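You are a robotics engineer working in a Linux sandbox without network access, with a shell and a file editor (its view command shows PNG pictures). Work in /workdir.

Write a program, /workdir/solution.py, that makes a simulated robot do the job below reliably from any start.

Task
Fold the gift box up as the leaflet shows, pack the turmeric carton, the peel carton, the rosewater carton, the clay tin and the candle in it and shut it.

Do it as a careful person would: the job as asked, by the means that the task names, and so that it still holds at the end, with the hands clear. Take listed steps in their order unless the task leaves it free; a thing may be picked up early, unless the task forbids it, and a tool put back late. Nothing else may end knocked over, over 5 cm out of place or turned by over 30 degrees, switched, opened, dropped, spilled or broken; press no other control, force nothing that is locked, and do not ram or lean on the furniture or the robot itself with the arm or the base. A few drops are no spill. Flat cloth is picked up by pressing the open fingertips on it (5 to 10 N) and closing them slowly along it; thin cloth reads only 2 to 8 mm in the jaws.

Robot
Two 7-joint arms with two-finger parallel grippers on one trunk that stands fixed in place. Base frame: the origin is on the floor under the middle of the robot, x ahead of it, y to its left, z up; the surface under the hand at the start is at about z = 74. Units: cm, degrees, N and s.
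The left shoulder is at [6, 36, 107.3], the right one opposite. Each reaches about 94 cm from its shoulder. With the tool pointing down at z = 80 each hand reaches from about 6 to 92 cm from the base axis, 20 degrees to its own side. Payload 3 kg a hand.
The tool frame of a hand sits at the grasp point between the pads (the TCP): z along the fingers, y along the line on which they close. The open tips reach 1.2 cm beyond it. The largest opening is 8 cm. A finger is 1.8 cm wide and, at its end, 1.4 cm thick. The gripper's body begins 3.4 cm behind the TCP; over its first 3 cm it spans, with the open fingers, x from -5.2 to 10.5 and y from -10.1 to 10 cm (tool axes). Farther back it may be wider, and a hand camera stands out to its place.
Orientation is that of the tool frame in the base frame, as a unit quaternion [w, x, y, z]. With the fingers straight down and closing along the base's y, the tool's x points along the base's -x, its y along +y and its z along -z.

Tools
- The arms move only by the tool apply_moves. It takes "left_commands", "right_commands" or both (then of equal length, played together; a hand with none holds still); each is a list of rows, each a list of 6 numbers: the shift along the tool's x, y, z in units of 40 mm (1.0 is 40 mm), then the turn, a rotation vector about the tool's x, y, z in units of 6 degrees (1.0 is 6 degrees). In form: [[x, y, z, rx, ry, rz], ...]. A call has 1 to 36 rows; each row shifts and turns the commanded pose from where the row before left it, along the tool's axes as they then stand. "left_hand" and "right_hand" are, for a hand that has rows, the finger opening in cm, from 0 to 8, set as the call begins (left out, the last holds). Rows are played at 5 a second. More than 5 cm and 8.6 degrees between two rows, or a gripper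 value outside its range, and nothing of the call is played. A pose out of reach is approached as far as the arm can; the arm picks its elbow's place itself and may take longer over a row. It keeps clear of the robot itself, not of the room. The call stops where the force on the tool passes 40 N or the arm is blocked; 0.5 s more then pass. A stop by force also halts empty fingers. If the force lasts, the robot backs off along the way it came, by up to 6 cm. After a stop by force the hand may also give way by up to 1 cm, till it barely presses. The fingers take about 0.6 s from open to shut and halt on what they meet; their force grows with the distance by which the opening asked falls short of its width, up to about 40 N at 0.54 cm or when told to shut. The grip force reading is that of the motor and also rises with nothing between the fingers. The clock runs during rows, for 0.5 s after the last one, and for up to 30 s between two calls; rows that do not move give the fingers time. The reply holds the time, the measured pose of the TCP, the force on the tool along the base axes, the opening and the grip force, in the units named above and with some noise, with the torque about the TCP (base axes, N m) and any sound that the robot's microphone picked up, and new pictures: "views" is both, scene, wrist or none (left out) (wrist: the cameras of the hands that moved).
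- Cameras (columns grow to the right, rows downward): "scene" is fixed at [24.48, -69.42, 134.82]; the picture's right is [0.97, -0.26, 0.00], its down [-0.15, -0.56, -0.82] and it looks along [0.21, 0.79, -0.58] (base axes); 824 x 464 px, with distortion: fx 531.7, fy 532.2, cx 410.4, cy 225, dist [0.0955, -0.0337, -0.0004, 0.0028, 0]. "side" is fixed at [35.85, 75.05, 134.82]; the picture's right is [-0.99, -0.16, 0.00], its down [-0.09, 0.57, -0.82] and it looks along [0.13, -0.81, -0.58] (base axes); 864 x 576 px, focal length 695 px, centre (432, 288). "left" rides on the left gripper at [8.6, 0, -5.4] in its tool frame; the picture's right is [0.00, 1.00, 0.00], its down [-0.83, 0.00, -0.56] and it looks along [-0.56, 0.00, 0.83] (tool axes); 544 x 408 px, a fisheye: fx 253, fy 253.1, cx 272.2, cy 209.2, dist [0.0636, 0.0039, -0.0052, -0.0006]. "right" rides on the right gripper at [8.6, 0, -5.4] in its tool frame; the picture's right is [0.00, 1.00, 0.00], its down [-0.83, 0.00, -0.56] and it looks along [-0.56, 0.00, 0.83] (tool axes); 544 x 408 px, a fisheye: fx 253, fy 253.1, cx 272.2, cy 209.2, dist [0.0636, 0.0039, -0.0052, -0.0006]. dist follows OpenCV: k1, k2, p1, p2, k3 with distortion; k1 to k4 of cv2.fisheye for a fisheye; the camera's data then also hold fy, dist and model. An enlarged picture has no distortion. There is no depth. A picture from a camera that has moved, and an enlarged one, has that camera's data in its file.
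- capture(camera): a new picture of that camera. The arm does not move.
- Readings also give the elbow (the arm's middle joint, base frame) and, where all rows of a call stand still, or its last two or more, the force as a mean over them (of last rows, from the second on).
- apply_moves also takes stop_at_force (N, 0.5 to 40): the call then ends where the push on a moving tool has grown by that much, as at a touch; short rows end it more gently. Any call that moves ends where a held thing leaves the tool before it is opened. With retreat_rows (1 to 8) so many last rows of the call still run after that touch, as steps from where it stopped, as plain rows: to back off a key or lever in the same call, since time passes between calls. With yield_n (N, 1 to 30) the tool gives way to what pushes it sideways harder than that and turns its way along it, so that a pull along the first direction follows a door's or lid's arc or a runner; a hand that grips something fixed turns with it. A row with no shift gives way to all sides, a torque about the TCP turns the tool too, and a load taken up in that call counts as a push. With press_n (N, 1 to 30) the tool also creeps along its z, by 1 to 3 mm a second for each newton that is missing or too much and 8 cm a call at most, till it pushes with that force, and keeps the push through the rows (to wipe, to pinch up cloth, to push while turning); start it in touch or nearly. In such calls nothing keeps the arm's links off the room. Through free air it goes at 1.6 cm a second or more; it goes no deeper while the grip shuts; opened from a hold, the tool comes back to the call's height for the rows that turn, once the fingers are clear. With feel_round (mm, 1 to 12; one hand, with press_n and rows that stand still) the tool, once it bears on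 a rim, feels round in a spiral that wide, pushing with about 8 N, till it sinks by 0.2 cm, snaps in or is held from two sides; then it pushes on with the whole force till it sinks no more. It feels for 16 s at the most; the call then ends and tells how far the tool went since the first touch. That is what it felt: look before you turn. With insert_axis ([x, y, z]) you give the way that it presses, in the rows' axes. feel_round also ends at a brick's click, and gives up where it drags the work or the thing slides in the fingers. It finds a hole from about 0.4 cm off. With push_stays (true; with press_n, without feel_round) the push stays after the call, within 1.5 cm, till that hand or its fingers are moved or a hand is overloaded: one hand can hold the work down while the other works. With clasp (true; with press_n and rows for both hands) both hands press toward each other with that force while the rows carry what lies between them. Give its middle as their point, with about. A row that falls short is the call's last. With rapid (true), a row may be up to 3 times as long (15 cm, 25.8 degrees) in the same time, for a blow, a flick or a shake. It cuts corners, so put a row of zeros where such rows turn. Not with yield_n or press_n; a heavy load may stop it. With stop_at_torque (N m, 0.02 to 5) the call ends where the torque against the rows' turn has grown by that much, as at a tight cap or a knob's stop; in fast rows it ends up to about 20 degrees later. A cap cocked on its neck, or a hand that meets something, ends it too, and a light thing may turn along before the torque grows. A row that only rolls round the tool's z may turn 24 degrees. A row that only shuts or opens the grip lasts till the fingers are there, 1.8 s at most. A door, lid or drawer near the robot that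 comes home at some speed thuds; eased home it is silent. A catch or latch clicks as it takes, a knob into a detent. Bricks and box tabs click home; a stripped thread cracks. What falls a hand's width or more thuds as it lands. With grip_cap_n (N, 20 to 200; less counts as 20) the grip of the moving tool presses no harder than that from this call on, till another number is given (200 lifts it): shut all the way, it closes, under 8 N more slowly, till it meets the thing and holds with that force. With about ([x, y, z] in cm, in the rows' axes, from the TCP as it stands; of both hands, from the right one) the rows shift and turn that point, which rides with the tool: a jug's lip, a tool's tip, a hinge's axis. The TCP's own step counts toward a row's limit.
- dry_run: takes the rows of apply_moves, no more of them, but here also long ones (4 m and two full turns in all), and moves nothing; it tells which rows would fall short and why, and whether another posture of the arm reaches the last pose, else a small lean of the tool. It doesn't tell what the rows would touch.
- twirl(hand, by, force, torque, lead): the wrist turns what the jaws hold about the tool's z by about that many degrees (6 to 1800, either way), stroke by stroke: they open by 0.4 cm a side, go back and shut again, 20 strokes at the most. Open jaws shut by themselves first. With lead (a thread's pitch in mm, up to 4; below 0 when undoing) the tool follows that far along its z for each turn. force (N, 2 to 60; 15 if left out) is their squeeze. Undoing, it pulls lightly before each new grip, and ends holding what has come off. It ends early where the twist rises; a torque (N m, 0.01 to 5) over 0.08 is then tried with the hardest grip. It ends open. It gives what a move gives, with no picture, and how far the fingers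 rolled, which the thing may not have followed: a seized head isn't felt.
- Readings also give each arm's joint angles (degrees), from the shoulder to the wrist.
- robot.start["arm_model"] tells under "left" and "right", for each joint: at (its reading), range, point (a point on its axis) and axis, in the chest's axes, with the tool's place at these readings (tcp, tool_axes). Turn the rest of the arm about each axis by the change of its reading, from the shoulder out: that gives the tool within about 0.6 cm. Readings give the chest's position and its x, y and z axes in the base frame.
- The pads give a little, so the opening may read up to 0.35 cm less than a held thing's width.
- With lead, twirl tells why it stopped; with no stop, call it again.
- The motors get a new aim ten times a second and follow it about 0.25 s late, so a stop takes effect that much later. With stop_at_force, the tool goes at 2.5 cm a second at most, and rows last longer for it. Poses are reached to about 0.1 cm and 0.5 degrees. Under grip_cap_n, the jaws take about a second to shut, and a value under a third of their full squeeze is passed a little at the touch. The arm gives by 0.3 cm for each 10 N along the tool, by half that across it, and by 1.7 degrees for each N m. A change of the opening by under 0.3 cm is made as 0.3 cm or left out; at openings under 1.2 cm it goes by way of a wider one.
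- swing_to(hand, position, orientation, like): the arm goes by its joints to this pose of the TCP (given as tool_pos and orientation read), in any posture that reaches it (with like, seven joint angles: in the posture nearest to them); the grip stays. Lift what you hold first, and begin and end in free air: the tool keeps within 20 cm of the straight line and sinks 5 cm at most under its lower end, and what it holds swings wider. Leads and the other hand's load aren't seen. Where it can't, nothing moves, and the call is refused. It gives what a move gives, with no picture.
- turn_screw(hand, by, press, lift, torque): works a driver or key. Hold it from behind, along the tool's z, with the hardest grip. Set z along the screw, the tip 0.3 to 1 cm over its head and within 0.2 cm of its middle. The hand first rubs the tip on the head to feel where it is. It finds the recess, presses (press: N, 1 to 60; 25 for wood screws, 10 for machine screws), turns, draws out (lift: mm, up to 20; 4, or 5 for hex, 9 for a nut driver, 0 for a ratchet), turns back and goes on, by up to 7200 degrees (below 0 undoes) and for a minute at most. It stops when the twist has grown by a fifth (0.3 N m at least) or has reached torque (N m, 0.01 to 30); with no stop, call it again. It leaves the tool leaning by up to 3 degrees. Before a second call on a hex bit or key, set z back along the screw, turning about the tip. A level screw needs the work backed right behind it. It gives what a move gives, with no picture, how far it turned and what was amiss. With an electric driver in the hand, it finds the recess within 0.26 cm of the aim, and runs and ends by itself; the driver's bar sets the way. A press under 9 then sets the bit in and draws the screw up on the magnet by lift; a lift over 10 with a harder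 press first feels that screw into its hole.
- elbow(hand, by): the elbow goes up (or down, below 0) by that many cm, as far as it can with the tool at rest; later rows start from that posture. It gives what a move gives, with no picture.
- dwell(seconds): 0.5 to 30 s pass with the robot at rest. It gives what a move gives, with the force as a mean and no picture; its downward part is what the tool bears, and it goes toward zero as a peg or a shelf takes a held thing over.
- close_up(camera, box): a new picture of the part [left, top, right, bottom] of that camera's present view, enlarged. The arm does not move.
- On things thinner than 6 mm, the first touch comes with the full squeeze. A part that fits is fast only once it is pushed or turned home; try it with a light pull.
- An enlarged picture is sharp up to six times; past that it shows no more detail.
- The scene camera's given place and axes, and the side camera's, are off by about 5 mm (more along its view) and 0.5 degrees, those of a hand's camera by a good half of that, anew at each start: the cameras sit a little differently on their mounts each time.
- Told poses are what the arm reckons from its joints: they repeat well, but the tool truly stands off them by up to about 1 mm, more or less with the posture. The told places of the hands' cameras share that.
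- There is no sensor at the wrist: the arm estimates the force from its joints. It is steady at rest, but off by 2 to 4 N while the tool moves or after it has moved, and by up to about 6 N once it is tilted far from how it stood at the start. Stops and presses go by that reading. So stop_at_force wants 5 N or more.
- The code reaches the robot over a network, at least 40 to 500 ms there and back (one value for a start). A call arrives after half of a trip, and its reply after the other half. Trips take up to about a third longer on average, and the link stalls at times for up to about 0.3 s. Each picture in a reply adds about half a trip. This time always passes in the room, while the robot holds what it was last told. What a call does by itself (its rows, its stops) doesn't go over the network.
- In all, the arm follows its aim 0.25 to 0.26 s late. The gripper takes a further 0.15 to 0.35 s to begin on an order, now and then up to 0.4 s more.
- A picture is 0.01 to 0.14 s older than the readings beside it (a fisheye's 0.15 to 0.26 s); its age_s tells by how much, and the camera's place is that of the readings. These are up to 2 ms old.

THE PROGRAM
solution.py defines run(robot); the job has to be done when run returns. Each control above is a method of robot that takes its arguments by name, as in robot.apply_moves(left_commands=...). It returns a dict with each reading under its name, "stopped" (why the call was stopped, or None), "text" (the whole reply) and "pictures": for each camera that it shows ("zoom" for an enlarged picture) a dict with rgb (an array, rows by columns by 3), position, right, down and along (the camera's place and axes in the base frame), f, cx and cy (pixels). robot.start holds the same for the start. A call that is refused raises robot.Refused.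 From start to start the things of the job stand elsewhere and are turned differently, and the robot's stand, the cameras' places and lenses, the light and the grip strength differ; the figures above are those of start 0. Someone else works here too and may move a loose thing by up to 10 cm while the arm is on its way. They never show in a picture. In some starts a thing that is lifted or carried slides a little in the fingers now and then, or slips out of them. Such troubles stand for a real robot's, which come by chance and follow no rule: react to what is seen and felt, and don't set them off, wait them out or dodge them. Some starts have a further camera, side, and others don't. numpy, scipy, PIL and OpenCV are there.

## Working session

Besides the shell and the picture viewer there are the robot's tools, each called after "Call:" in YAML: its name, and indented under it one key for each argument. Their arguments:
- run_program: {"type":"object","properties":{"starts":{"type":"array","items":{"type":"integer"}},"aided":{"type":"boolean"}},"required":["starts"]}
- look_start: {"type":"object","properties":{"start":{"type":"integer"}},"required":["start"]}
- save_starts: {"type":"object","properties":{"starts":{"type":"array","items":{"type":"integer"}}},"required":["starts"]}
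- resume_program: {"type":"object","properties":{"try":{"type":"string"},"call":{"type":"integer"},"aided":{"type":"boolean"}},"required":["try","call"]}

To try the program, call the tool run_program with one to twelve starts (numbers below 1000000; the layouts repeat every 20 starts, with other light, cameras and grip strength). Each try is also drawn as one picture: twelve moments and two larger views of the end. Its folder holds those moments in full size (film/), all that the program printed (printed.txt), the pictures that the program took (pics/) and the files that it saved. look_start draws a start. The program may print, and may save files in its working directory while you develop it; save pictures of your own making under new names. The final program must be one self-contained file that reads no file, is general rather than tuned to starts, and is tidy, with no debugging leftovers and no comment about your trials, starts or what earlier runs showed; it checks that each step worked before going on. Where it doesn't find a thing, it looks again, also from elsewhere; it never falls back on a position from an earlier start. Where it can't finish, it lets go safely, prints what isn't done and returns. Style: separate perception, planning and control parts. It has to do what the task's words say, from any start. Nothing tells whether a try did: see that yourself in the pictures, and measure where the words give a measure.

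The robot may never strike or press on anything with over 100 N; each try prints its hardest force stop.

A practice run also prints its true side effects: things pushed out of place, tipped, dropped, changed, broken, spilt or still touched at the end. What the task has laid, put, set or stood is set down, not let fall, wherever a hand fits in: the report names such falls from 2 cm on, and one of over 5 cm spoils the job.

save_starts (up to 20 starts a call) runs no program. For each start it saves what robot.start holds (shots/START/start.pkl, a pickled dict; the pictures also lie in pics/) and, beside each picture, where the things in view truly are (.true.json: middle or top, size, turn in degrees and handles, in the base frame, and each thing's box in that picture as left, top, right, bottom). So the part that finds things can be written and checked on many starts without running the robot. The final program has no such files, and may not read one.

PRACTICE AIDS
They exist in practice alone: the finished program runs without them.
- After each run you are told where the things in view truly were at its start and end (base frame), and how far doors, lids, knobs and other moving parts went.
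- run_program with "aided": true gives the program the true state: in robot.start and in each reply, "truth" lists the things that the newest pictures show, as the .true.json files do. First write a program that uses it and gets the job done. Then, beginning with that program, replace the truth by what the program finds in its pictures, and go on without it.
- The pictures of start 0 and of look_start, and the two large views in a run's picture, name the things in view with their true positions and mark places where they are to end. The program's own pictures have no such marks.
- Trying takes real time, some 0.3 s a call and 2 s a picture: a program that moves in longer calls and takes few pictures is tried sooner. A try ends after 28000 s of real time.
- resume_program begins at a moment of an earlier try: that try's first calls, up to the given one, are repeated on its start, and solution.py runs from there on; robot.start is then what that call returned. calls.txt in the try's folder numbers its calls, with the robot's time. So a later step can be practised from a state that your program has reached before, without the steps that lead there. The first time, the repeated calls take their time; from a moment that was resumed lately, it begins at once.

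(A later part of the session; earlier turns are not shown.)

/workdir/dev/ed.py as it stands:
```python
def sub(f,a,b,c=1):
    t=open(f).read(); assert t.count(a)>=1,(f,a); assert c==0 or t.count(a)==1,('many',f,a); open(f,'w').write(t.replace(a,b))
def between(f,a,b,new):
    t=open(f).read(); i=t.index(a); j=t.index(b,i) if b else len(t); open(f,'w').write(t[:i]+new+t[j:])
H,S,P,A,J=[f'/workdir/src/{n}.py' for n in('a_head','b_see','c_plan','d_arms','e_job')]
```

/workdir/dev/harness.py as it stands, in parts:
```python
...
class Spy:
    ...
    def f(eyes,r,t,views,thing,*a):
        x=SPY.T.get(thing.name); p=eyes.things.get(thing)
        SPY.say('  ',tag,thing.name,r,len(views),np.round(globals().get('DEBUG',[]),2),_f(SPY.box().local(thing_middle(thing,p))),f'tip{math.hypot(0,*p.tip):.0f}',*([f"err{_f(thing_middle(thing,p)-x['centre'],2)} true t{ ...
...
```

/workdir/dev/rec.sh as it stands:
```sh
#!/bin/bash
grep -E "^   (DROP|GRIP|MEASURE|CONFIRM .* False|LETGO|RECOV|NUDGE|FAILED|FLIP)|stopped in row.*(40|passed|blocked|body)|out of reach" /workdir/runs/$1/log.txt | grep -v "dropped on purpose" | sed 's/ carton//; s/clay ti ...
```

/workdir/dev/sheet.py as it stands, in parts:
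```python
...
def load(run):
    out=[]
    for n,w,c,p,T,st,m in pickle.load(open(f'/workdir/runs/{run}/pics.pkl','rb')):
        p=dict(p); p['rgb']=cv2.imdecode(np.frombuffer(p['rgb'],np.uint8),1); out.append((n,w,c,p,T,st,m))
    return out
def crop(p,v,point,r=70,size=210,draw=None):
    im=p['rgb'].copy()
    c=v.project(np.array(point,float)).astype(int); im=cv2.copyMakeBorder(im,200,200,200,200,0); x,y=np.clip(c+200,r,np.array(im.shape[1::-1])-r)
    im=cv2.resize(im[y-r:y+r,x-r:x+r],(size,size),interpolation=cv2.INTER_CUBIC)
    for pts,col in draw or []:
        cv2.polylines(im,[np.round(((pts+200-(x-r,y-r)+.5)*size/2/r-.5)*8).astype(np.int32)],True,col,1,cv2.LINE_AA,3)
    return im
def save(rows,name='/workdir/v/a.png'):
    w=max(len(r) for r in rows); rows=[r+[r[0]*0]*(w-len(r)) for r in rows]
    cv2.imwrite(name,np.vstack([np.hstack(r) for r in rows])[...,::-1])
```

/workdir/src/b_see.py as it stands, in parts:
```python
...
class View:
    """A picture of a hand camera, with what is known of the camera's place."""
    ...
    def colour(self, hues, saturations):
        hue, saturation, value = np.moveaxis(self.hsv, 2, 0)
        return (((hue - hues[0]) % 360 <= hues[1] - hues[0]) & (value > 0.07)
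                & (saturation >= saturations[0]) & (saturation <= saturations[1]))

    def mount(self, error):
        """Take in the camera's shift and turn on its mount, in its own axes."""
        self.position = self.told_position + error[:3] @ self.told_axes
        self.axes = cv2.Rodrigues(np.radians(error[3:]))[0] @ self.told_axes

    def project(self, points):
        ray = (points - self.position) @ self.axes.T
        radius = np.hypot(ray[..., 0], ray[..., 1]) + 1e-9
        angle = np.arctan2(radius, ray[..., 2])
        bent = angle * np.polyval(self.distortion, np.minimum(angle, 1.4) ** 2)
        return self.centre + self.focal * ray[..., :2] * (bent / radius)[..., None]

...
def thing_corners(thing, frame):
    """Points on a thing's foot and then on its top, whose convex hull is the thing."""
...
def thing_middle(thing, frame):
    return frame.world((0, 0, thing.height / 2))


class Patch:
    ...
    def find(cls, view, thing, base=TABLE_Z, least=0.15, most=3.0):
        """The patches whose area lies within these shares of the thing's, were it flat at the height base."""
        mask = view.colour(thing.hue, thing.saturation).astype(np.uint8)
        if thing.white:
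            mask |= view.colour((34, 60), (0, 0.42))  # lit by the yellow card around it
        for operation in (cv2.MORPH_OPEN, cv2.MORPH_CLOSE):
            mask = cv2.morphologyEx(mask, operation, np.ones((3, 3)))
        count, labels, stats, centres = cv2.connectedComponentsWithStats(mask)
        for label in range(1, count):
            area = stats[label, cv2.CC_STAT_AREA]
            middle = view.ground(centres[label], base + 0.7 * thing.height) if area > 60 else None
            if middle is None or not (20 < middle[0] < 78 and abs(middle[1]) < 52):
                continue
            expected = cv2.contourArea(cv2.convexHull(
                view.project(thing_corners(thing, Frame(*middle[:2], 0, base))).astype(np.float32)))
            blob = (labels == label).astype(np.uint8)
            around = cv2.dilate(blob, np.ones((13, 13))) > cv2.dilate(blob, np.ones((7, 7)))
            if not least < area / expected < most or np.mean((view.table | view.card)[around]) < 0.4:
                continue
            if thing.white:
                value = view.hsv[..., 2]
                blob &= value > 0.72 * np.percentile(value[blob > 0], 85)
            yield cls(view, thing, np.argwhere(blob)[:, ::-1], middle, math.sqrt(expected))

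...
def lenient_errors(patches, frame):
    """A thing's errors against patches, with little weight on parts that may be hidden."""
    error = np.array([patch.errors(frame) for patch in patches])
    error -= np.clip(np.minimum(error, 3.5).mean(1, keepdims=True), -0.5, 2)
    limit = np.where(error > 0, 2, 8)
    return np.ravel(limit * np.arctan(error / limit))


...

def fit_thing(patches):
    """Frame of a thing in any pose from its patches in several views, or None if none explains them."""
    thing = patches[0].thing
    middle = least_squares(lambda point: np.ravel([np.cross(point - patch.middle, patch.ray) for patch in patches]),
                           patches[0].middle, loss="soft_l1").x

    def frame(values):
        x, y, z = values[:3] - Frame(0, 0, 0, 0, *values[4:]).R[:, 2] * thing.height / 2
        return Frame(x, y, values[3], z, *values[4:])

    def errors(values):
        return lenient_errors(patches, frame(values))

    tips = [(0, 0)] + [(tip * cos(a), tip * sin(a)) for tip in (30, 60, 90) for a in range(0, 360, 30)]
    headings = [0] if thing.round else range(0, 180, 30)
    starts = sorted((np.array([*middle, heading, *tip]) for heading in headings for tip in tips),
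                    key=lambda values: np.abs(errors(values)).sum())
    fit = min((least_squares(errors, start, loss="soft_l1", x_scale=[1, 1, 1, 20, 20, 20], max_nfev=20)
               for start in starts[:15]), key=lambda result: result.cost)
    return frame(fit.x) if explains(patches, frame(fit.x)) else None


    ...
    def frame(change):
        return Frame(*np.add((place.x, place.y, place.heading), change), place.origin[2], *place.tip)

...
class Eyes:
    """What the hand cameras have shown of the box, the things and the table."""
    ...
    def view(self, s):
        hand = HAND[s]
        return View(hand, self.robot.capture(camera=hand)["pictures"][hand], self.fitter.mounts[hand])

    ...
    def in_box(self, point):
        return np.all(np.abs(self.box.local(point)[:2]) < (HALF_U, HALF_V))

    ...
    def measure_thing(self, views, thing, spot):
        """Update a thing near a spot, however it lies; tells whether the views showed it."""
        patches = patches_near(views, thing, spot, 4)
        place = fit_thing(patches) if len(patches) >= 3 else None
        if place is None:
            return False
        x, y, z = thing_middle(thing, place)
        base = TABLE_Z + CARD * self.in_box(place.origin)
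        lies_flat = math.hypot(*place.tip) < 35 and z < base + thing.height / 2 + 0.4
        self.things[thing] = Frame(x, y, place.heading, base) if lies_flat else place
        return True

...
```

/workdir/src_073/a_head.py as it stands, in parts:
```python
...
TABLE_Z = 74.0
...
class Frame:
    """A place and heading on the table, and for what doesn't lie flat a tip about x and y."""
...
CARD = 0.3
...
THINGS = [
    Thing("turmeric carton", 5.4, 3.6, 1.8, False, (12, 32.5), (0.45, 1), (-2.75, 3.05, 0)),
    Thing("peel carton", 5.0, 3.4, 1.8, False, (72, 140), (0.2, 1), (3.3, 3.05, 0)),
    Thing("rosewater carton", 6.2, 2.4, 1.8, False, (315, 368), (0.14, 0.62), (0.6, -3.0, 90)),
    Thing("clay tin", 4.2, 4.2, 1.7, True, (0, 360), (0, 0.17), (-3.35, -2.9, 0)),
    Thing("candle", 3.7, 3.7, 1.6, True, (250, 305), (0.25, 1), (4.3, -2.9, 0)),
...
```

```bash
cd /workdir && dev/rec.sh 075_start37 | head -90
```

```text
GRIP turmeric left w3.6 span3.6 open5.0 room3.60 tilt0 head136 level(0 0)
GRIP peel left w3.4 span3.4 open4.8 room10.25 tilt28 head82 level(0 0)
GRIP peel left w3.4 span3.4 open4.8 room7.68 tilt0 head82 level(0 0)
CONFIRM peel False 1 [0.36] (-13.4 24.8 .9) tip0 err(9.52 .43 .00) true t0
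LETGO ('the peel has been moved')
MEASURE peel True 4 [0.51 .29 .65 .56] (-22.4 21.4 .9) tip0 err(-.08 -.07 .00) true t0
GRIP peel left w5.0 span5.0 open6.4 room8.50 tilt28 head-8 level(0 0)
GRIP peel left w3.4 span3.4 open4.8 room7.39 tilt0 head81 level(0 0)
DROP peel at 1.5 6.1
MEASURE peel True 4 [0.64 1.11 .8  1.29] (1.0 6.2 2.6) tip44 err(-.08 -.05 -.13) true t41
GRIP peel left w5.0 span5.8 open6.6 room0.15 tilt14 head108 level(-42 12)
MEASURE peel True 4 [0.61 .6  .65 .48] (-5.0 21.1 .9) tip0 err(-.05 .01 .00) true t0
GRIP peel left w3.4 span3.4 open4.8 room2.92 tilt0 head24 level(0 0)
RECOVERED peel calls 109
GRIP rosewater left w2.4 span2.4 open3.8 room5.70 tilt0 head29 level(0 0)
DROP rosewater at .7 -.2
MEASURE rosewater True 4 [0.82 .4  .68 .61] (.7 -1.1 2.2) tip22 err(-.06 .07 -.13) true t22
GRIP rosewater left w2.4 span2.4 open3.8 room0.31 tilt0 head84 level(-20 2)
MEASURE rosewater True 4 [0.45 .53 .47 .43] (2.0 19.4 .9) tip0 err(-.07 .01 .00) true t0
GRIP rosewater left w2.4 span2.4 open3.8 room5.39 tilt0 head83 level(0 0)
RECOVERED rosewater calls 66
GRIP clay right w4.2 span4.2 open5.6 room5.93 tilt0 head50 level(0 0)
DROP clay at -3.2 -9.5
MEASURE clay True 4 [0.42 .37 1.23 .36] (-3.0 -12.7 .8) tip0 err(-.05 -.04 .05) true t180
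GRIP turmeric left w3.6 span3.6 open4.4 room0.36 tilt0 head27 level(0 0)
GRIP turmeric left w3.6 span3.6 open5.0 room1.47 tilt0 head24 level(0 0)
GRIP clay right w4.2 span4.2 open5.6 room1.48 tilt0 head70 level(0 0)
RECOVERED clay calls 71
GRIP clay left w4.2 span4.2 open5.6 room-.01 tilt0 head49 level(0 0)
LETGO ("a move was cut short (stopped in row 12 (left hand): the force on the tool changed by as much as was asked; the commanded pose now lies on the
MEASURE clay True 4 [0.28 .34 .53 .32] (-3.1 -2.9 1.1) tip0 err(-.07 0 .05) true t180
GRIP clay left w4.2 span4.2 open5.0 room0.15 tilt0 head-9 level(0 0)
DROP clay at -3.0 5.9
MEASURE clay True 4 [2.46 .71 1.2 ] (-2.8 5.9 1.8) tip116 err(.13 .10 -.54) true t135
NUDGE clay 6.9s by (1.1 .4 .0) room -.60->-.49
MEASURE clay False 4 [1.17 1.11 .77 1.23] (-2.8 5.9 1.8) tip116 err(0 -.09 -.44) true t142
      2 MEASURE clay False 4 [1.04 1.01 .89 1.04] (-2.8 5.9 1.8) tip116 err(0 -.09 -.44) true t142
MEASURE clay False 4 [1.24 .72 .69 .78] (-2.8 5.9 1.8) tip116 err(0 -.09 -.44) true t142
MEASURE clay True 4 [2.3  .76 1.16] (-2.7 6.3 1.9) tip112 err(.16 .23 -.29) true t142
NUDGE clay 6.1s by (1.2 -.2 .0) room -.27->-.41
MEASURE clay False 4 [1.14 .77 .6  1.21] (-2.7 6.3 1.9) tip112 err(-.04 .34 -.29) true t143
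MEASURE clay True 4 [0.22 .7  .37] (-2.7 6.6 2.3) tip117 err(.04 .60 .08) true t143
NUDGE clay 3.3s by (.9 -.8 .0) room -.41->-.10
      2 MEASURE clay False 4 [1.22 .95 .78 .9 ] (-2.7 6.6 2.3) tip117 err(.06 .57 .08) true t143
MEASURE clay True 4 [0.41 .87 .42] (-2.7 6.4 2.1) tip116 err(-.02 .45 -.09) true t143
NUDGE clay 3.7s by (2.3 -.5 .0) room -.55->0.23
MEASURE clay False 4 [1.06 .84 .86 1.29] (-2.7 6.4 2.1) tip116 err(-.22 .56 .01) true t145
MEASURE clay True 4 [0.4  .9  .43] (-2.5 6.5 2.1) tip117 err(.03 .51 .05) true t145
NUDGE clay 4.2s by (2.3 -.5 .0) room -.62->0.41
MEASURE clay True 4 [0.44 .13 .3 ] (-1.5 6.1 1.9) tip113 err(.04 .20 -.17) true t148
NUDGE clay 6.6s by (1.2 -.2 .0) room -.18->0.30
MEASURE clay True 4 [0.5  .75 .2 ] (-1.5 6.2 2.0) tip64 err(.08 .29 -.11) true t149
GRIP clay left w4.2 span4.4 open5.2 room-.13 tilt0 head111 level(28 37)
CONFIRM clay False 1 [0.5  .75 .2 ] (-1.5 6.2 2.0) tip64 err(.08 .29 -.11) true t149
LETGO ('the clay has been moved')
MEASURE clay True 4 [0.53 .75 .3 ] (-1.5 6.2 2.0) tip117 err(.09 .31 -.05) true t149
GRIP clay left w4.2 span4.4 open5.2 room-.11 tilt0 head110 level(28 36)
CONFIRM clay False 1 [0.53 .75 .3 ] (-1.5 6.2 2.0) tip117 err(.09 .31 -.05) true t149
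LETGO ('the clay has been moved')
MEASURE clay True 4 [0.52 .67 .23] (-1.5 6.2 2.0) tip63 err(.07 .32 -.08) true t149
NUDGE clay 6.8s by (1.2 -.2 .0) room -.17->0.45
MEASURE clay True 4 [0.45 .8  .55] (-1.4 6.2 2.0) tip117 err(-.02 .37 -.01) true t149
GRIP clay left w4.2 span4.4 open5.2 room0.05 tilt14 head99 level(14 49)
MEASURE clay True 4 [0.49 .46 .58 .65] (-.2 19.1 .8) tip0 err(-.09 -.04 .05) true t180
GRIP turmeric left w3.6 span3.6 open5.0 room0.31 tilt0 head20 level(0 0)
GRIP turmeric left w3.6 span3.6 open5.0 room3.57 tilt0 head20 level(0 0)
GRIP clay left w4.2 span4.2 open5.6 room1.55 tilt0 head51 level(0 0)
RECOVERED clay calls 389
GRIP clay left w4.2 span4.2 open5.0 room0.04 tilt14 head-12 level(0 0)
GRIP clay left w4.2 span4.2 open5.6 room2.24 tilt0 head52 level(0 0)
DROP clay at -.6 7.5
MEASURE clay True 4 [1.57 .45 1.02 .66] (-.1 5.9 2.0) tip109 err(.05 .10 -.31) true t44
NUDGE clay 6.8s by (1.1 .4 .0) room -.29->-.01
MEASURE clay True 4 [1.48 .57 1.18 .73] (.0 5.9 1.9) tip82 err(-.04 -.04 -.31) true t38
GRIP clay left w4.2 span4.3 open5.7 room0.04 tilt0 head113 level(28 54)
CONFIRM clay False 1 [1.48 .57 1.18 .73] (.0 5.9 1.9) tip82 err(-.04 -.04 -.31) true t38
LETGO ('the clay has been moved')
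MEASURE clay True 4 [1.62 .62 .93 .58] (.0 6.1 1.9) tip109 err(.02 .14 -.31) true t38
GRIP clay left w4.2 span4.4 open5.8 room0.47 tilt0 head109 level(28 44)
CONFIRM clay False 1 [1.62 .62 .93 .58] (.0 6.1 1.9) tip109 err(.02 .14 -.31) true t38
LETGO ('the clay has been moved')
MEASURE clay True 4 [1.39 .6  .92 .73] (.0 6.1 1.9) tip117 err(.02 .15 -.34) true t38
GRIP clay left w4.2 span4.2 open5.6 room0.23 tilt0 head113 level(28 35)
CONFIRM clay False 1 [1.39 .6  .92 .73] (.0 6.1 1.9) tip117 err(.02 .15 -.34) true t38
LETGO ('the clay has been moved')
MEASURE clay True 4 [1.6  .62 1.05 .71] (.0 6.0 1.9) tip105 err(-.02 .06 -.34) true t38
GRIP clay left w4.2 span4.4 open5.8 room0.39 tilt0 head108 level(28 47)
CONFIRM clay False 1 [1.6  .62 1.05 .71] (.0 6.0 1.9) tip105 err(-.02 .06 -.34) true t38
LETGO ('the clay has been moved')
MEASURE clay True 4 [1.55 .63 .86 .7 ] (.0 6.0 1.9) tip110 err(-.01 .10 -.30) true t38
```

```bash
cd /workdir; grep -n -E "DROP|RECOVERED" runs/075_start37/log.txt; awk '/DROP rosewater/{f=1} f{print} /DROP clay at -3.2/{exit}' runs/075_start37/log.txt | grep -E "rosewater|turmeric|peel|CONFIRM|sound|thud" | cut -c1-230 | head -40
```

```text
74:   DROP peel carton at 1.5 6.1
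126:   RECOVERED peel carton calls 109
139:   DROP rosewater carton at 0.7 -0.2
191:   RECOVERED rosewater carton calls 66
206:   DROP clay tin at -3.2 -9.5
266:   RECOVERED clay tin calls 71
299:   DROP clay tin at -3.0 5.9
628:   RECOVERED clay tin calls 389
651:   DROP clay tin at -0.6 7.5
   DROP rosewater carton at 0.7 -0.2
   CONFIRM turmeric carton True 4 [0.97 0.95 2.42 1.33] (-2.9 2.6 1.2) tip0 err(-0.15 0.08 0.00) true t0
   CONFIRM peel carton True 4 [1.06 1.08 1.45 0.62] (3.3 3.1 1.2) tip0 err(-0.09 0.05 0.00) true t0
   MEASURE rosewater carton True 4 [0.82 0.4  0.68 0.61] (0.7 -1.1 2.2) tip22 err(-0.06 0.07 -0.13) true t22
   GRIP rosewater carton left w2.4 span2.4 open3.8 room0.31 tilt0 head84 level(-20 2)
   CONFIRM rosewater carton True 1 [0.43] (0.7 -1.1 2.2) tip22 err(-0.03 0.04 -0.13) true t22
[442 1007s] holding:1459<set_aside L t(0.68 -1.06 4.46) e(-0.06 0.02 -0.06) F(1 0 -1) o2.31 | rosewater(45.5 1.0 78.9)y96t22
[443 1011s] set_down:1475<_dropping L t(2.04 19.35 3.38) e(-0.00 0.06 -0.00) F(-1 0 0) o2.31 | rosewater(53.1 20.1 77.8)y96t2
[444 1013s] set_down:1476<_dropping L t(2.08 19.28 0.61) e(0.03 -0.01 -0.02) F(-1 -0 1) o2.31 | rosewater(53.1 20.0 75.0)y96t2
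[445 1016s] set_down:1481<_dropping L t(2.05 19.31 7.02) e(-0.00 0.02 -0.11) F(-0 1 -2) o2.92 | rosewater(53.1 20.0 74.9)y96t0
   MEASURE rosewater carton True 4 [0.45 0.53 0.47 0.43] (2.0 19.4 0.9) tip0 err(-0.07 0.01 0.00) true t0
   GRIP rosewater carton left w2.4 span2.4 open3.8 room5.39 tilt0 head83 level(0 0)
   CONFIRM rosewater carton True 1 [0.32] (2.0 19.5 0.9) tip0 err(-0.08 0.08 0.00) true t0
[468 1054s] holding:1459<put_in L t(1.97 19.43 3.22) e(-0.04 -0.02 -0.03) F(0 -0 0) o2.31 | rosewater(53.1 20.1 77.5)y96t0
[470 1058s] set_down:1475<_dropping L t(0.62 -3.06 7.13) e(-0.06 -0.07 -0.02) F(0 -0 2) o2.31 | rosewater(44.8 -0.9 81.4)y72t0
[471 1062s] set_down:1476<_dropping L t(0.67 -3.05 0.88) e(-0.00 -0.06 0.08) F(1 -2 3) o2.31 | rosewater(44.9 -0.9 75.2)y72t0 stopped in row 17 (left hand): the force on the tool changed by as much as was asked; the commanded pose
   CONFIRM rosewater carton True 1 [0.76] (0.7 -3.1 1.2) tip0 err(-0.09 -0.03 0.00) true t0
   RECOVERED rosewater carton calls 66
   CONFIRM clay tin True 1 [0.27] (6.4 -23.4 0.8) tip0 err(-0.11 -0.00 0.05) true t0
   CONFIRM turmeric carton True 1 [1.27] (-3.0 2.6 1.2) tip0 err(-0.21 0.07 0.00) true t0
   GRIP turmeric carton left w3.6 span3.6 open4.4 room0.36 tilt0 head27 level(0 0)
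   CONFIRM turmeric carton True 1 [1.51] (-2.6 2.5 1.2) tip0 err(0.11 -0.16 0.00) true t0
[510 1140s] pick:1444<_pk2 L t(-2.63 2.50 0.92) e(-0.04 0.04 -0.03) F(-1 -1 3) o3.54 | turmeric(43.3 5.5 75.2)y-24t0
[511 1142s] holding:1459<set_aside L t(-2.55 2.49 3.58) e(0.04 0.03 0.03) F(1 -1 -0) o3.5 | turmeric(43.3 5.5 77.9)y-24t0
[512 1145s] set_down:1475<_dropping L t(-0.32 19.74 3.22) e(-0.12 0.04 -0.03) F(-0 1 2) o3.5 | turmeric(50.8 21.2 77.5)y-24t0
[513 1148s] set_down:1476<_dropping L t(-0.26 19.78 0.62) e(-0.07 0.07 0.12) F(1 -1 2) o3.5 | turmeric(50.8 21.2 74.9)y-24t0 stopped in row 8 (left hand): the force on the tool changed by as much as was asked; the commanded pose n
   CONFIRM turmeric carton True 1 [0.55] (-0.5 19.8 0.9) tip0 err(-0.08 -0.04 0.00) true t0
   CONFIRM peel carton True 1 [1.13] (3.4 2.9 1.2) tip0 err(-0.04 -0.19 0.00) true t0
   CONFIRM rosewater carton True 1 [1.24] (0.9 -3.3 1.2) tip0 err(0.00 -0.27 0.00) true t0
   GRIP turmeric carton left w3.6 span3.6 open5.0 room1.47 tilt0 head24 level(0 0)
   CONFIRM turmeric carton True 1 [0.56] (-0.5 19.8 0.9) tip0 err(-0.07 -0.01 0.00) true t0
[526 1166s] holding:1459<put_in L t(-0.52 19.82 3.21) e(-0.00 0.02 -0.04) F(1 1 -2) o3.5 | turmeric(50.8 21.2 77.5)y-24t0
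[528 1170s] set_down:1475<_dropping L t(-2.71 3.00 7.14) e(-0.01 -0.04 -0.01) F(0 -0 2) o3.5 | turmeric(43.5 5.9 81.4)y-18t0
[529 1174s] set_down:1476<_dropping L t(-2.68 3.06 0.93) e(0.02 0.02 0.13) F(0 -1 2) o3.5 | turmeric(43.6 5.9 75.2)y-18t0 stopped in row 17 (left hand): the force on the tool changed by as much as was asked; the commanded pose now
   CONFIRM turmeric carton True 1 [1.08] (-2.6 3.0 1.2) tip0 err(-0.03 -0.08 0.00) true t0
   CONFIRM clay tin True 1 [0.21] (-3.0 -12.8 0.8) tip0 err(-0.13 -0.17 0.05) true t180
   CONFIRM clay tin True 1 [0.14] (-3.2 -2.8 1.1) tip0 err(-0.08 0.09 0.05) true t180
   CONFIRM clay tin True 1 [0.63] (-3.1 -2.8 1.1) tip0 err(-0.05 0.07 0.05) true t180
[551 1223s] let_go:1311<_quiet L t(-3.07 -2.71 7.11) e(-0.05 -0.02 0.03) F(-0 -1 -0) o7.11 | turmeric(43.4 5.8 75.2)y-18t0 peel(49.1 4.0 75.2)y163t0
   CONFIRM turmeric carton True 4 [0.75 0.64 1.54 0.9 ] (-2.7 3.0 1.2) tip0 err(-0.04 0.01 0.00) true t0
```

```bash
cd /workdir && awk '/DROP clay at -3.2/{f=1} f{print} /RECOVERED clay calls 71/{exit}' runs/075_start37/log.txt | grep -E "turmeric|peel|CONFIRM|SEE|box\(" | cut -c1-200 | head -24; grep -h -E "side effects|let fall" -r runs/*/printed.txt | head; for r in runs/0[5-7]*; do if grep -q "held thing left" $r/printed.txt 2>/dev/null; then echo $r; grep -B1 -A6 -m1 "LETGO.*held thing" $r/log.txt | grep -E "MEASURE|THING|capture" | cut -c1-160 | head -3; fi; done
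```

```text
runs/056_start3
runs/059_start2
   THING rosewater carton True (48.9 16.1 74.4) err(0.05 -0.09)0
   THING rosewater carton True (48.9 16.3 73.3) err(0.11 0.13)-1
runs/062_start1
   THING turmeric carton True (45.9 18.2 -3.3) err(-0.04 -0.04)-0
   THING turmeric carton True (45.8 18.2 -3.2) err(-0.05 -0.03)-0
runs/068_start31
   THING turmeric carton False
   THING turmeric carton True (46.3 12.2 -0.0) err(0.16 -0.54)3
   THING turmeric carton False
runs/074_start31
```

```bash
cd /workdir && cat dev/pose_test.py; cat dev/sheet.py
```

```text
exec(open('/workdir/dev/sheet.py').read())
import time
rows=[]
for run in('069_start37','070_start37'):
    P=[x for x in load(run) if '_drop_pack' in x[1] and 'pick' not in x[1] and 'search' not in x[1]]
    for k in range(0,len(P),5):
        th=THINGS[k//5]; T=P[k+4][4][th.name]; views=[View(x[2],x[3],x[6][x[2]]) for x in P[k:k+5]]
        t=time.process_time(); pa=patches_near(views,th,np.array(T['centre'])+(1,-1,0),4); f=fit_thing(pa)
        print(th.name,len(pa),T['tilt'],T['yaw'],np.round(DEBUG,2),f'{time.process_time()-t:.1f}s',f and (np.round(thing_middle(th,f)-T['centre'],2),round(np.hypot(*f.tip)),round(math.degrees(math.atan2(f.R[1,0],f.R[0,0])))))
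        if f: rows.append([crop(x[3],v,T['centre'],size=140,draw=[(cv2.convexHull(v.project(thing_corners(th,f)).astype(np.float32))[:,0],(255,255,255))]) for x,v in zip(P[k:k+5],views)])
save(rows)
import sys,pickle,cv2,numpy as np
sys.path.insert(0,'/workdir'); 
src=''.join(open(f'/workdir/src/{n}.py').read() for n in('a_head','b_see','c_plan')); exec(src)
def load(run):
    out=[]
    for n,w,c,p,T,st,m in pickle.load(open(f'/workdir/runs/{run}/pics.pkl','rb')):
        p=dict(p); p['rgb']=cv2.imdecode(np.frombuffer(p['rgb'],np.uint8),1); out.append((n,w,c,p,T,st,m))
    return out
def crop(p,v,point,r=70,size=210,draw=None):
    im=p['rgb'].copy()
    c=v.project(np.array(point,float)).astype(int); im=cv2.copyMakeBorder(im,200,200,200,200,0); x,y=np.clip(c+200,r,np.array(im.shape[1::-1])-r)
    im=cv2.resize(im[y-r:y+r,x-r:x+r],(size,size),interpolation=cv2.INTER_CUBIC)
    for pts,col in draw or []:
        cv2.polylines(im,[np.round(((pts+200-(x-r,y-r)+.5)*size/2/r-.5)*8).astype(np.int32)],True,col,1,cv2.LINE_AA,3)
    return im
def save(rows,name='/workdir/v/a.png'):
    w=max(len(r) for r in rows); rows=[r+[r[0]*0]*(w-len(r)) for r in rows]
    cv2.imwrite(name,np.vstack([np.hstack(r) for r in rows])[...,::-1])
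```

```bash
cd /workdir && cat > dev/pose_test2.py <<'EOF'
exec(open('/workdir/dev/sheet.py').read())
import time,multiprocessing as mp
cases=[]
for run in('071_start37','072_start37','073_start37','075_start37'):
    P=[x for x in load(run) if 'inspect' in x[1]]; last={}
    for k in range(0,len(P)-3,4):
        for th in THINGS:
            T=P[k+3][4].get(th.name)
            if not T or T['tilt'] in(0,180): continue
            cam=np.mean([x[3]['position'][:2] for x in P[k:k+4]],0)
            key=(th.name,tuple(T['centre']),round(T['tilt']/4))
            if np.linalg.norm(cam-T['centre'][:2])>9 or last.get(key,0)>1: continue
            last[key]=last.get(key,0)+1; cases.append((run,P[k][0],th,T,P[k:k+4]))
def one(c):
    run,n,th,T,P=c; views=[View(x[2],x[3],x[6][x[2]]) for x in P]
    eyes=Eyes(None); eyes.state=P[-1][5]; eyes.things={t:Frame(*P[-1][4][t.name]['centre'][:2],P[-1][4][t.name]['yaw'],P[-1][4][t.name]['centre'][2]-t.height/2) for t in THINGS if t.name in P[-1][4]}
    t=time.process_time(); ok=eyes.measure_thing(views,th,np.array(T['centre'])); f=eyes.things[th]
    fold=lambda a:min(a%180,180-a%180)
    s=f"{run[:3]} {n} {th.name[:6]} true{fold(T['tilt'])} {np.round(globals().get('DEBUG',[]),1)} {time.process_time()-t:.1f}s "+(f"tip{fold(math.hypot(0,*f.tip)):.0f} {np.round(thing_middle(th,f)-T['centre'],2)}" if ok else 'NONE')
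    return s,[crop(x[3],v,T['centre'],size=120,draw=[(cv2.convexHull(v.project(thing_corners(th,f)).astype(np.float32))[:,0],(255,0,0))] if ok else []) for x,v in zip(P,views)]
with mp.Pool(6) as pool: R=pool.map(one,cases)
for s,_ in R: print(s)
rows=[r for s,r in R if 'clay' in s]; save([sum(rows[k:k+3],[]) for k in range(0,len(rows),3)])
EOF
nproc; time python3 dev/pose_test2.py
```

```text
2
071 479 peel c true90 [0.5 0.5 0.5 0.7] 0.6s tip89 [-0.09 -0.03 -0.13]
071 543 rosewa true34 [0.7 0.6 1.1 0.6] 0.5s tip34 [-0.07  0.07 -0.11]
072 786 turmer true6 [0.8 0.5 0.7 0.5] 0.4s tip7 [-0.12 -0.07 -0.12]
072 806 turmer true7 [0.7 0.6 0.6 0.5] 0.4s tip9 [-0.04 -0.07 -0.12]
072 826 turmer true7 [0.5 0.6 0.5 0.4] 0.4s tip8 [-0.03  0.02 -0.08]
072 846 turmer true7 [0.5 0.7 0.6 0.5] 0.4s tip8 [-0.07  0.01 -0.07]
072 886 turmer true7 [0.7 0.7 0.5 0.4] 0.4s tip9 [-0.03 -0.05 -0.09]
072 926 turmer true7 [0.6 0.6 0.7 0.5] 0.4s tip8 [-0.1  -0.03 -0.11]
072 946 turmer true7 [0.6 0.6 0.6 0.5] 0.4s tip8 [-0.1  -0.05 -0.1 ]
073 716 peel c true90 [0.6 0.7 0.6 0.7] 0.5s tip89 [-0.07  0.   -0.14]
075 362 peel c true41 [0.6 1.1 0.8 1.3] 0.5s tip44 [-0.08 -0.05 -0.13]
075 428 rosewa true22 [0.8 0.4 0.7 0.6] 0.5s tip22 [-0.06  0.07 -0.13]
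075 586 clay t true45 [2.5 0.7 1.2] 0.6s tip64 [ 0.13  0.1  -0.54]
075 607 clay t true38 [2.5 0.7 1.2] 0.0s NONE
075 620 clay t true38 [0.8 0.4 0.7 0.6] 0.0s NONE
075 675 clay t true37 [0.8 0.4 0.7 0.6] 0.0s NONE
075 689 clay t true37 [0.2 0.7 0.4] 0.6s tip63 [0.04 0.6  0.08]
075 752 clay t true35 [0.2 0.7 0.4] 0.0s NONE
075 765 clay t true35 [0.4 0.9 0.4] 0.5s tip63 [0.03 0.51 0.05]
075 786 clay t true32 [0.4 0.1 0.3] 0.6s tip67 [ 0.04  0.2  -0.17]
075 806 clay t true31 [0.5 0.7 0.2] 0.6s tip64 [ 0.08  0.29 -0.11]
075 866 clay t true31 [0.4 0.8 0.6] 0.5s tip63 [-0.02  0.37 -0.01]
075 964 clay t true44 [1.6 0.4 1.  0.7] 0.7s tip71 [ 0.05  0.1  -0.31]
075 983 clay t true38 [1.5 0.6 1.2 0.7] 0.6s tip82 [-0.04 -0.04 -0.31]
075 1003 clay t true38 [1.6 0.6 0.9 0.6] 0.7s tip71 [ 0.02  0.14 -0.31]
075 1302 clay t true37 [1.6 0.5 0.9 0.5] 0.7s tip67 [ 0.01  0.15 -0.17]
real	0m11.159s
user	0m16.891s
sys	0m1.187s
```

View /workdir/v/a.png

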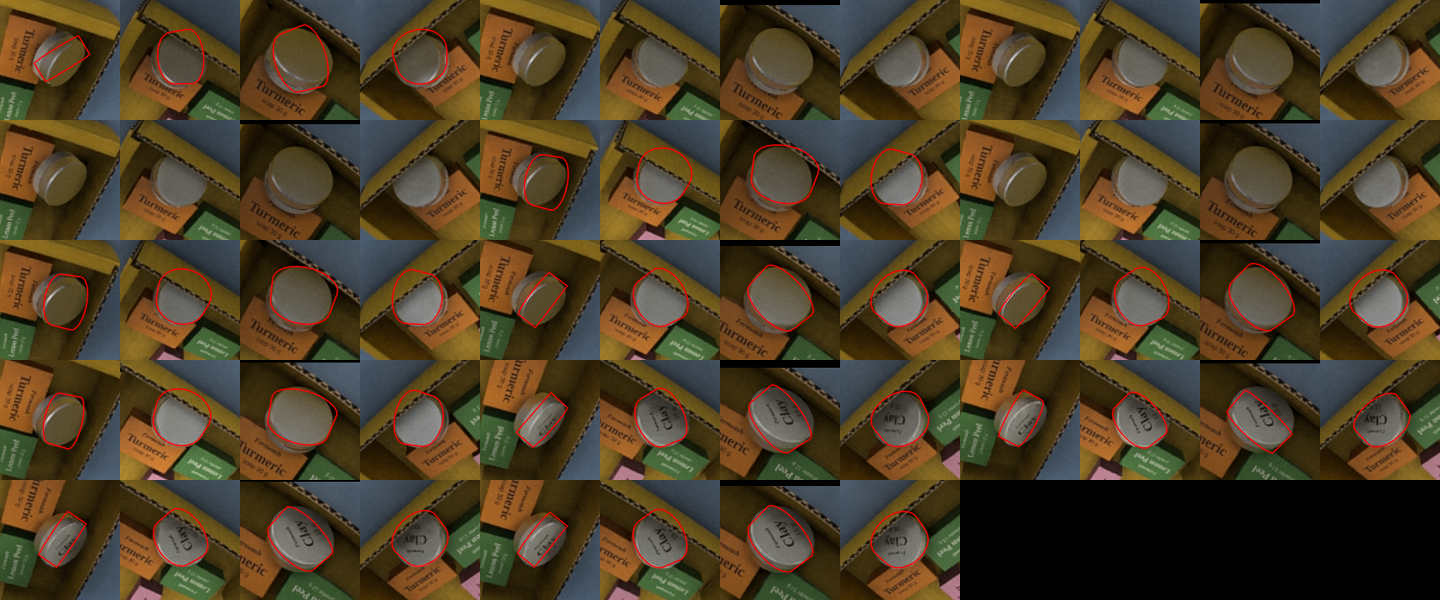

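```bash
cd /workdir && cat > /tmp/t.py <<'EOF'
exec(open('/workdir/dev/sheet.py').read())
P=[x for x in load('075_start37') if 'inspect' in x[1]]
rows=[]
for n in(620,806,1003):
    k=[x[0] for x in P].index(n); r=[]; r2=[]
    for x in P[k:k+4]:
        v=View(x[2],x[3],x[6][x[2]]); T=P[k+3][4]['clay tin']
        s=v.hsv[...,1]; im=np.zeros((*s.shape,3),np.uint8)
        for lo,col in((0,(255,255,255)),(.17,(180,180,180)),(.3,(0,255,255)),(.42,(0,255,0)),(.52,(255,255,0)),(.62,(255,0,0)),(.72,(0,0,255)),(.8,(0,0,0))): im[s>=lo]=col
        r.append(crop(x[3],v,T['centre'],size=150)); r2.append(crop({'rgb':im},v,T['centre'],size=150))
    rows.append(r+r2)
save(rows)
import glob
for run in sorted(glob.glob('/workdir/runs/06[248]*'))[::2]:
    x=load(run.split('/')[-1])[-8]; v=View(x[2],x[3],x[6][x[2]]); print(run[-12:],np.round(np.percentile(v.hsv[...,1][cv2.erode(np.uint8(v.card),np.ones((5,5)))>0],[1,10,50,90]),2))
EOF
python3 /tmp/t.py
```

```text
s/062_start0 [0.7  0.74 0.84 0.85]
s/062_start4 [0.69 0.77 0.85 0.88]
s/062_start6 [0.66 0.73 0.76 0.83]
/064_start10 [0.67 0.72 0.84 0.88]
/064_start13 [0.63 0.78 0.82 0.96]
s/064_start8 [0.78 0.82 0.84 0.85]
/068_start16 [0.59 0.75 0.86 0.98]
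/068_start22 [0.63 0.75 0.82 0.85]
/068_start31 [0.69 0.74 0.78 0.85]
```

View /workdir/v/a.png

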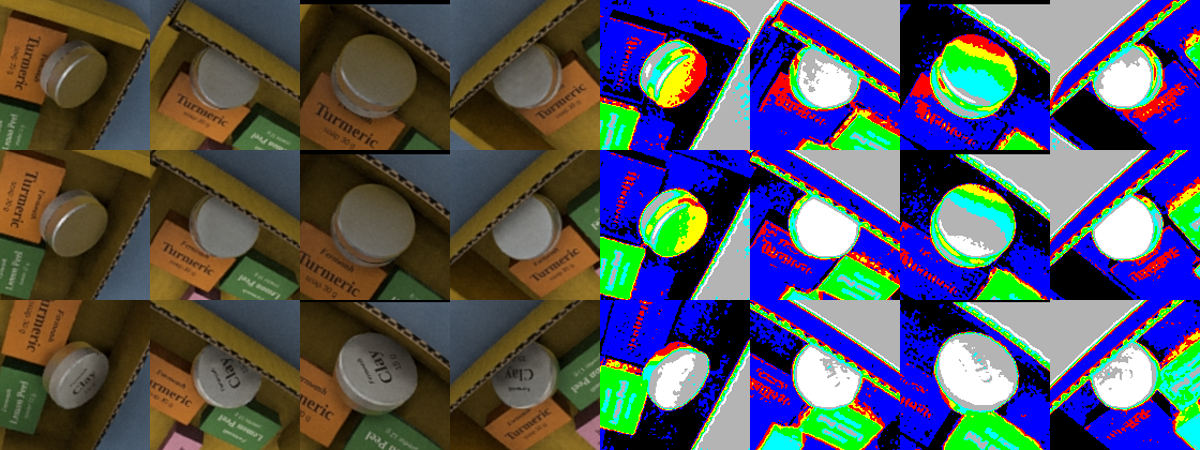

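```bash
cd /workdir && cat dev/pick_test.py dev/survey_test.py; cat > /tmp/e.py <<'EOF'
import sys; sys.path.insert(0,'/workdir/dev')
from ed import *
sub(S,'''        if thing.white:
            mask |= view.colour((34, 60), (0, 0.42))  # lit by the yellow card around it
''','''        tinted = view.mirrored_card() if thing.white else False
        mask |= tinted
''')
sub(S,'''            if not least < area / expected < most or np.mean((view.table | view.card)[around]) < 0.4:''','''            if not least < area / expected < most or np.mean((view.table | view.card)[around]) < 0.3:''')
sub(S,'''                blob &= value > 0.72 * np.percentile(value[blob > 0], 85)''','''                blob &= tinted | (value > 0.72 * np.percentile(value[blob > 0], 85))''')
sub(S,'''    def mount(self, error):''','''    def mirrored_card(self):
        """Where bare metal mirrors the card, in a paler yellow than the card's own."""
        own = np.median(self.hsv[..., 1][self.card]) if self.card.any() else 0
        pale = self.colour((22, 60), (0, 0.74 * own)).astype(np.uint8)
        return cv2.morphologyEx(pale | self.colour((0, 360), (0, 0.17)), cv2.MORPH_OPEN, np.ones((7, 7))) & pale

    def mount(self, error):''')
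sub(S,'def fit_thing(patches):','def fit_thing(patches, base):')
sub(S,'''    """Frame of a thing in any pose from its patches in several views, or None if none explains them."""''','''    """Frame of a thing in any pose above the height base, from its patches in several views, or None."""''')
sub(S,'''        return lenient_errors(patches, frame(values))

    tips''','''        sunk = base - 0.1 - thing_corners(thing, frame(values))[:, 2].min()
        return np.append(lenient_errors(patches, frame(values)), [10 * max(sunk, 0)] * 8)

    tips''')
sub(S,'''        place = fit_thing(patches) if len(patches) >= 3 else None''','''        place = fit_thing(patches, TABLE_Z + CARD * self.in_box(spot)) if len(patches) >= 3 else None''')
EOF
cp -r src /tmp/src_before; python3 /tmp/e.py; python3 dev/pose_test2.py | tail -22
```

```text
exec(open('/workdir/dev/sheet.py').read())
import glob,os,re
rng=np.random.default_rng(0); res={t.name:[] for t in THINGS}
for d in sorted(glob.glob('/workdir/runs/06[1248]_start*')):
    run=os.path.basename(d)
    if run=='068_start31': continue
    calls={c[0]:c for c in pickle.load(open(d+'/calls.pkl','rb'))}
    for x in load(run):
        if 'pick' not in x[1]: continue
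        v=View(x[2],x[3],x[6][x[2]]); tcp=np.array(calls[x[0]-1][4][x[2]+'_tool_pos'])
        th=min(THINGS,key=lambda t:np.linalg.norm(np.array(x[4][t.name]['centre'][:2])-tcp[:2])); T=x[4][th.name]
        if np.linalg.norm(np.array(T['centre'][:2])-tcp[:2])>1.5: continue
        f0=Frame(*(T['centre'][:2]+rng.normal(0,.4,2)),T['yaw']+rng.normal(0,4),TABLE_Z+(.3 if T['foot_top_z'][0]>74.15 else 0))
        pa=patches_near([v],th,thing_middle(th,f0),2.5); f=refine_thing(pa,f0) if pa else None; g=locate_thing(v,th,f0.origin[2])
        e=lambda f:[np.nan]*2 if f is None else [np.linalg.norm(f.origin[:2]-T['centre'][:2]),0 if th.round else abs(wrap(f.heading-T['yaw'],180))]
        res[th.name].append(e(f)+e(g)+DEBUG[:1])
        if f is None or e(f)[0]>.3: print(run,x[0],th.name,np.round(res[th.name][-1],2))
np.set_printoptions(precision=2,suppress=True)
for n,r in res.items(): print(n,len(r),np.nanmean(r,0),np.nanmax(r,0))
exec(open('/workdir/dev/sheet.py').read())
import glob,os
tot=0
for d in sorted(glob.glob('/workdir/runs/06[1248]_start*')):
    run=os.path.basename(d); th=THINGS[3]; out=[]
    for x in load(run):
        if x[0]>330 or 'pick' in x[1] or th.name not in x[4]: continue
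        if not('survey' in x[1] or 'look_at_box' in x[1]): continue
        f=locate_thing(View(x[2],x[3],x[6][x[2]]),th)
        if f:
            tot+=1; e=np.linalg.norm(f.origin[:2]-x[4][th.name]['centre'][:2])
            if e>1.2: out.append((x[0],round(e,1)))
    if out: print(run,out)
print(tot)
072 826 turmer true7 [0.5 0.6 0.5 0.4] 0.6s tip8 [-0.03  0.02 -0.08]
072 846 turmer true7 [0.5 0.7 0.6 0.5] 0.6s tip8 [-0.07  0.01 -0.07]
072 886 turmer true7 [0.7 0.7 0.5 0.4] 0.6s tip9 [-0.03 -0.05 -0.09]
072 926 turmer true7 [0.6 0.6 0.7 0.5] 0.5s tip8 [-0.1  -0.03 -0.11]
072 946 turmer true7 [0.6 0.6 0.6 0.5] 0.5s tip8 [-0.1  -0.05 -0.1 ]
073 716 peel c true90 [0.6 0.7 0.6 0.8] 0.7s tip89 [-0.08  0.02 -0.08]
075 362 peel c true41 [0.6 1.1 0.8 1.3] 0.6s tip43 [-0.08 -0.05 -0.12]
075 428 rosewa true22 [0.8 0.5 0.7 0.6] 0.6s tip22 [-0.06  0.07 -0.12]
075 586 clay t true45 [1.7 0.5 1.8 0.3] 0.8s tip2 [-0.12 -0.17 -0.26]
075 607 clay t true38 [1.9 0.6 1.2 0.5] 0.8s tip11 [-0.05 -0.08 -0.19]
075 620 clay t true38 [1.9 0.6 1.2 0.8] 0.9s tip11 [-0.1  -0.07 -0.21]
075 675 clay t true37 [1.8 0.6 1.1 0.6] 0.9s tip13 [-0.13 -0.02 -0.19]
075 689 clay t true37 [1.8 0.4 6.7 0.4] 0.9s tip12 [-0.11  0.01 -0.11]
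075 752 clay t true35 [1.7 0.4 1.  0.4] 0.9s tip11 [-0.14 -0.04 -0.18]
075 765 clay t true35 [1.6 0.6 6.1 0.4] 0.9s tip16 [-0.03 -0.    0.03]
075 786 clay t true32 [1.5 0.4 0.7 0.5] 0.8s tip14 [-0.12 -0.07 -0.2 ]
075 806 clay t true31 [1.5 0.5 0.8 0.5] 0.8s tip16 [-0.11 -0.06 -0.16]
075 866 clay t true31 [1.2 0.6 0.9 0.6] 0.8s tip15 [-0.1  -0.   -0.12]
075 964 clay t true44 [0.7 1.1 1.  1.1] 0.9s tip45 [ 0.    0.06 -0.09]
075 983 clay t true38 [0.7 1.2 0.6 0.9] 0.8s tip27 [-0.08 -0.05 -0.27]
075 1003 clay t true38 [0.6 1.2 0.6 0.8] 0.8s tip27 [-0.05 -0.03 -0.24]
075 1302 clay t true37 [0.7 1.1 0.4 0.9] 0.7s tip27 [-0.1  -0.06 -0.11]
```

```bash
cd /workdir && (python3 dev/pick_test.py > /tmp/p.txt 2>&1 & python3 dev/survey_test.py > /tmp/s.txt 2>&1; wait); tail -12 /tmp/p.txt; tail /tmp/s.txt
```

```text
turmeric carton 30 [0.12 0.34 0.12 0.34 0.53] [0.29 1.02 0.3  1.09 0.81]
peel carton 28 [0.12 0.31 0.12 0.32 0.56] [0.26 0.82 0.26 0.84 0.8 ]
rosewater carton 28 [0.14 0.33 0.14 0.33 0.53] [0.27 1.23 0.27 1.29 0.81]
clay tin 29 [0.13 0.   0.13 0.   0.27] [0.27 0.   0.27 0.   0.37]
candle 30 [0.12 0.   0.12 0.   0.34] [0.25 0.   0.25 0.   0.42]
061_start18 [(5, np.float64(2.2))]
062_start1 [(8, np.float64(1.8))]
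064_start10 [(2, np.float64(1.2)), (8, np.float64(1.3))]
064_start14 [(8, np.float64(1.5))]
064_start9 [(2, np.float64(1.6)), (5, np.float64(1.8)), (11, np.float64(1.3))]
068_start16 [(2, np.float64(1.5)), (11, np.float64(1.3))]
588
```

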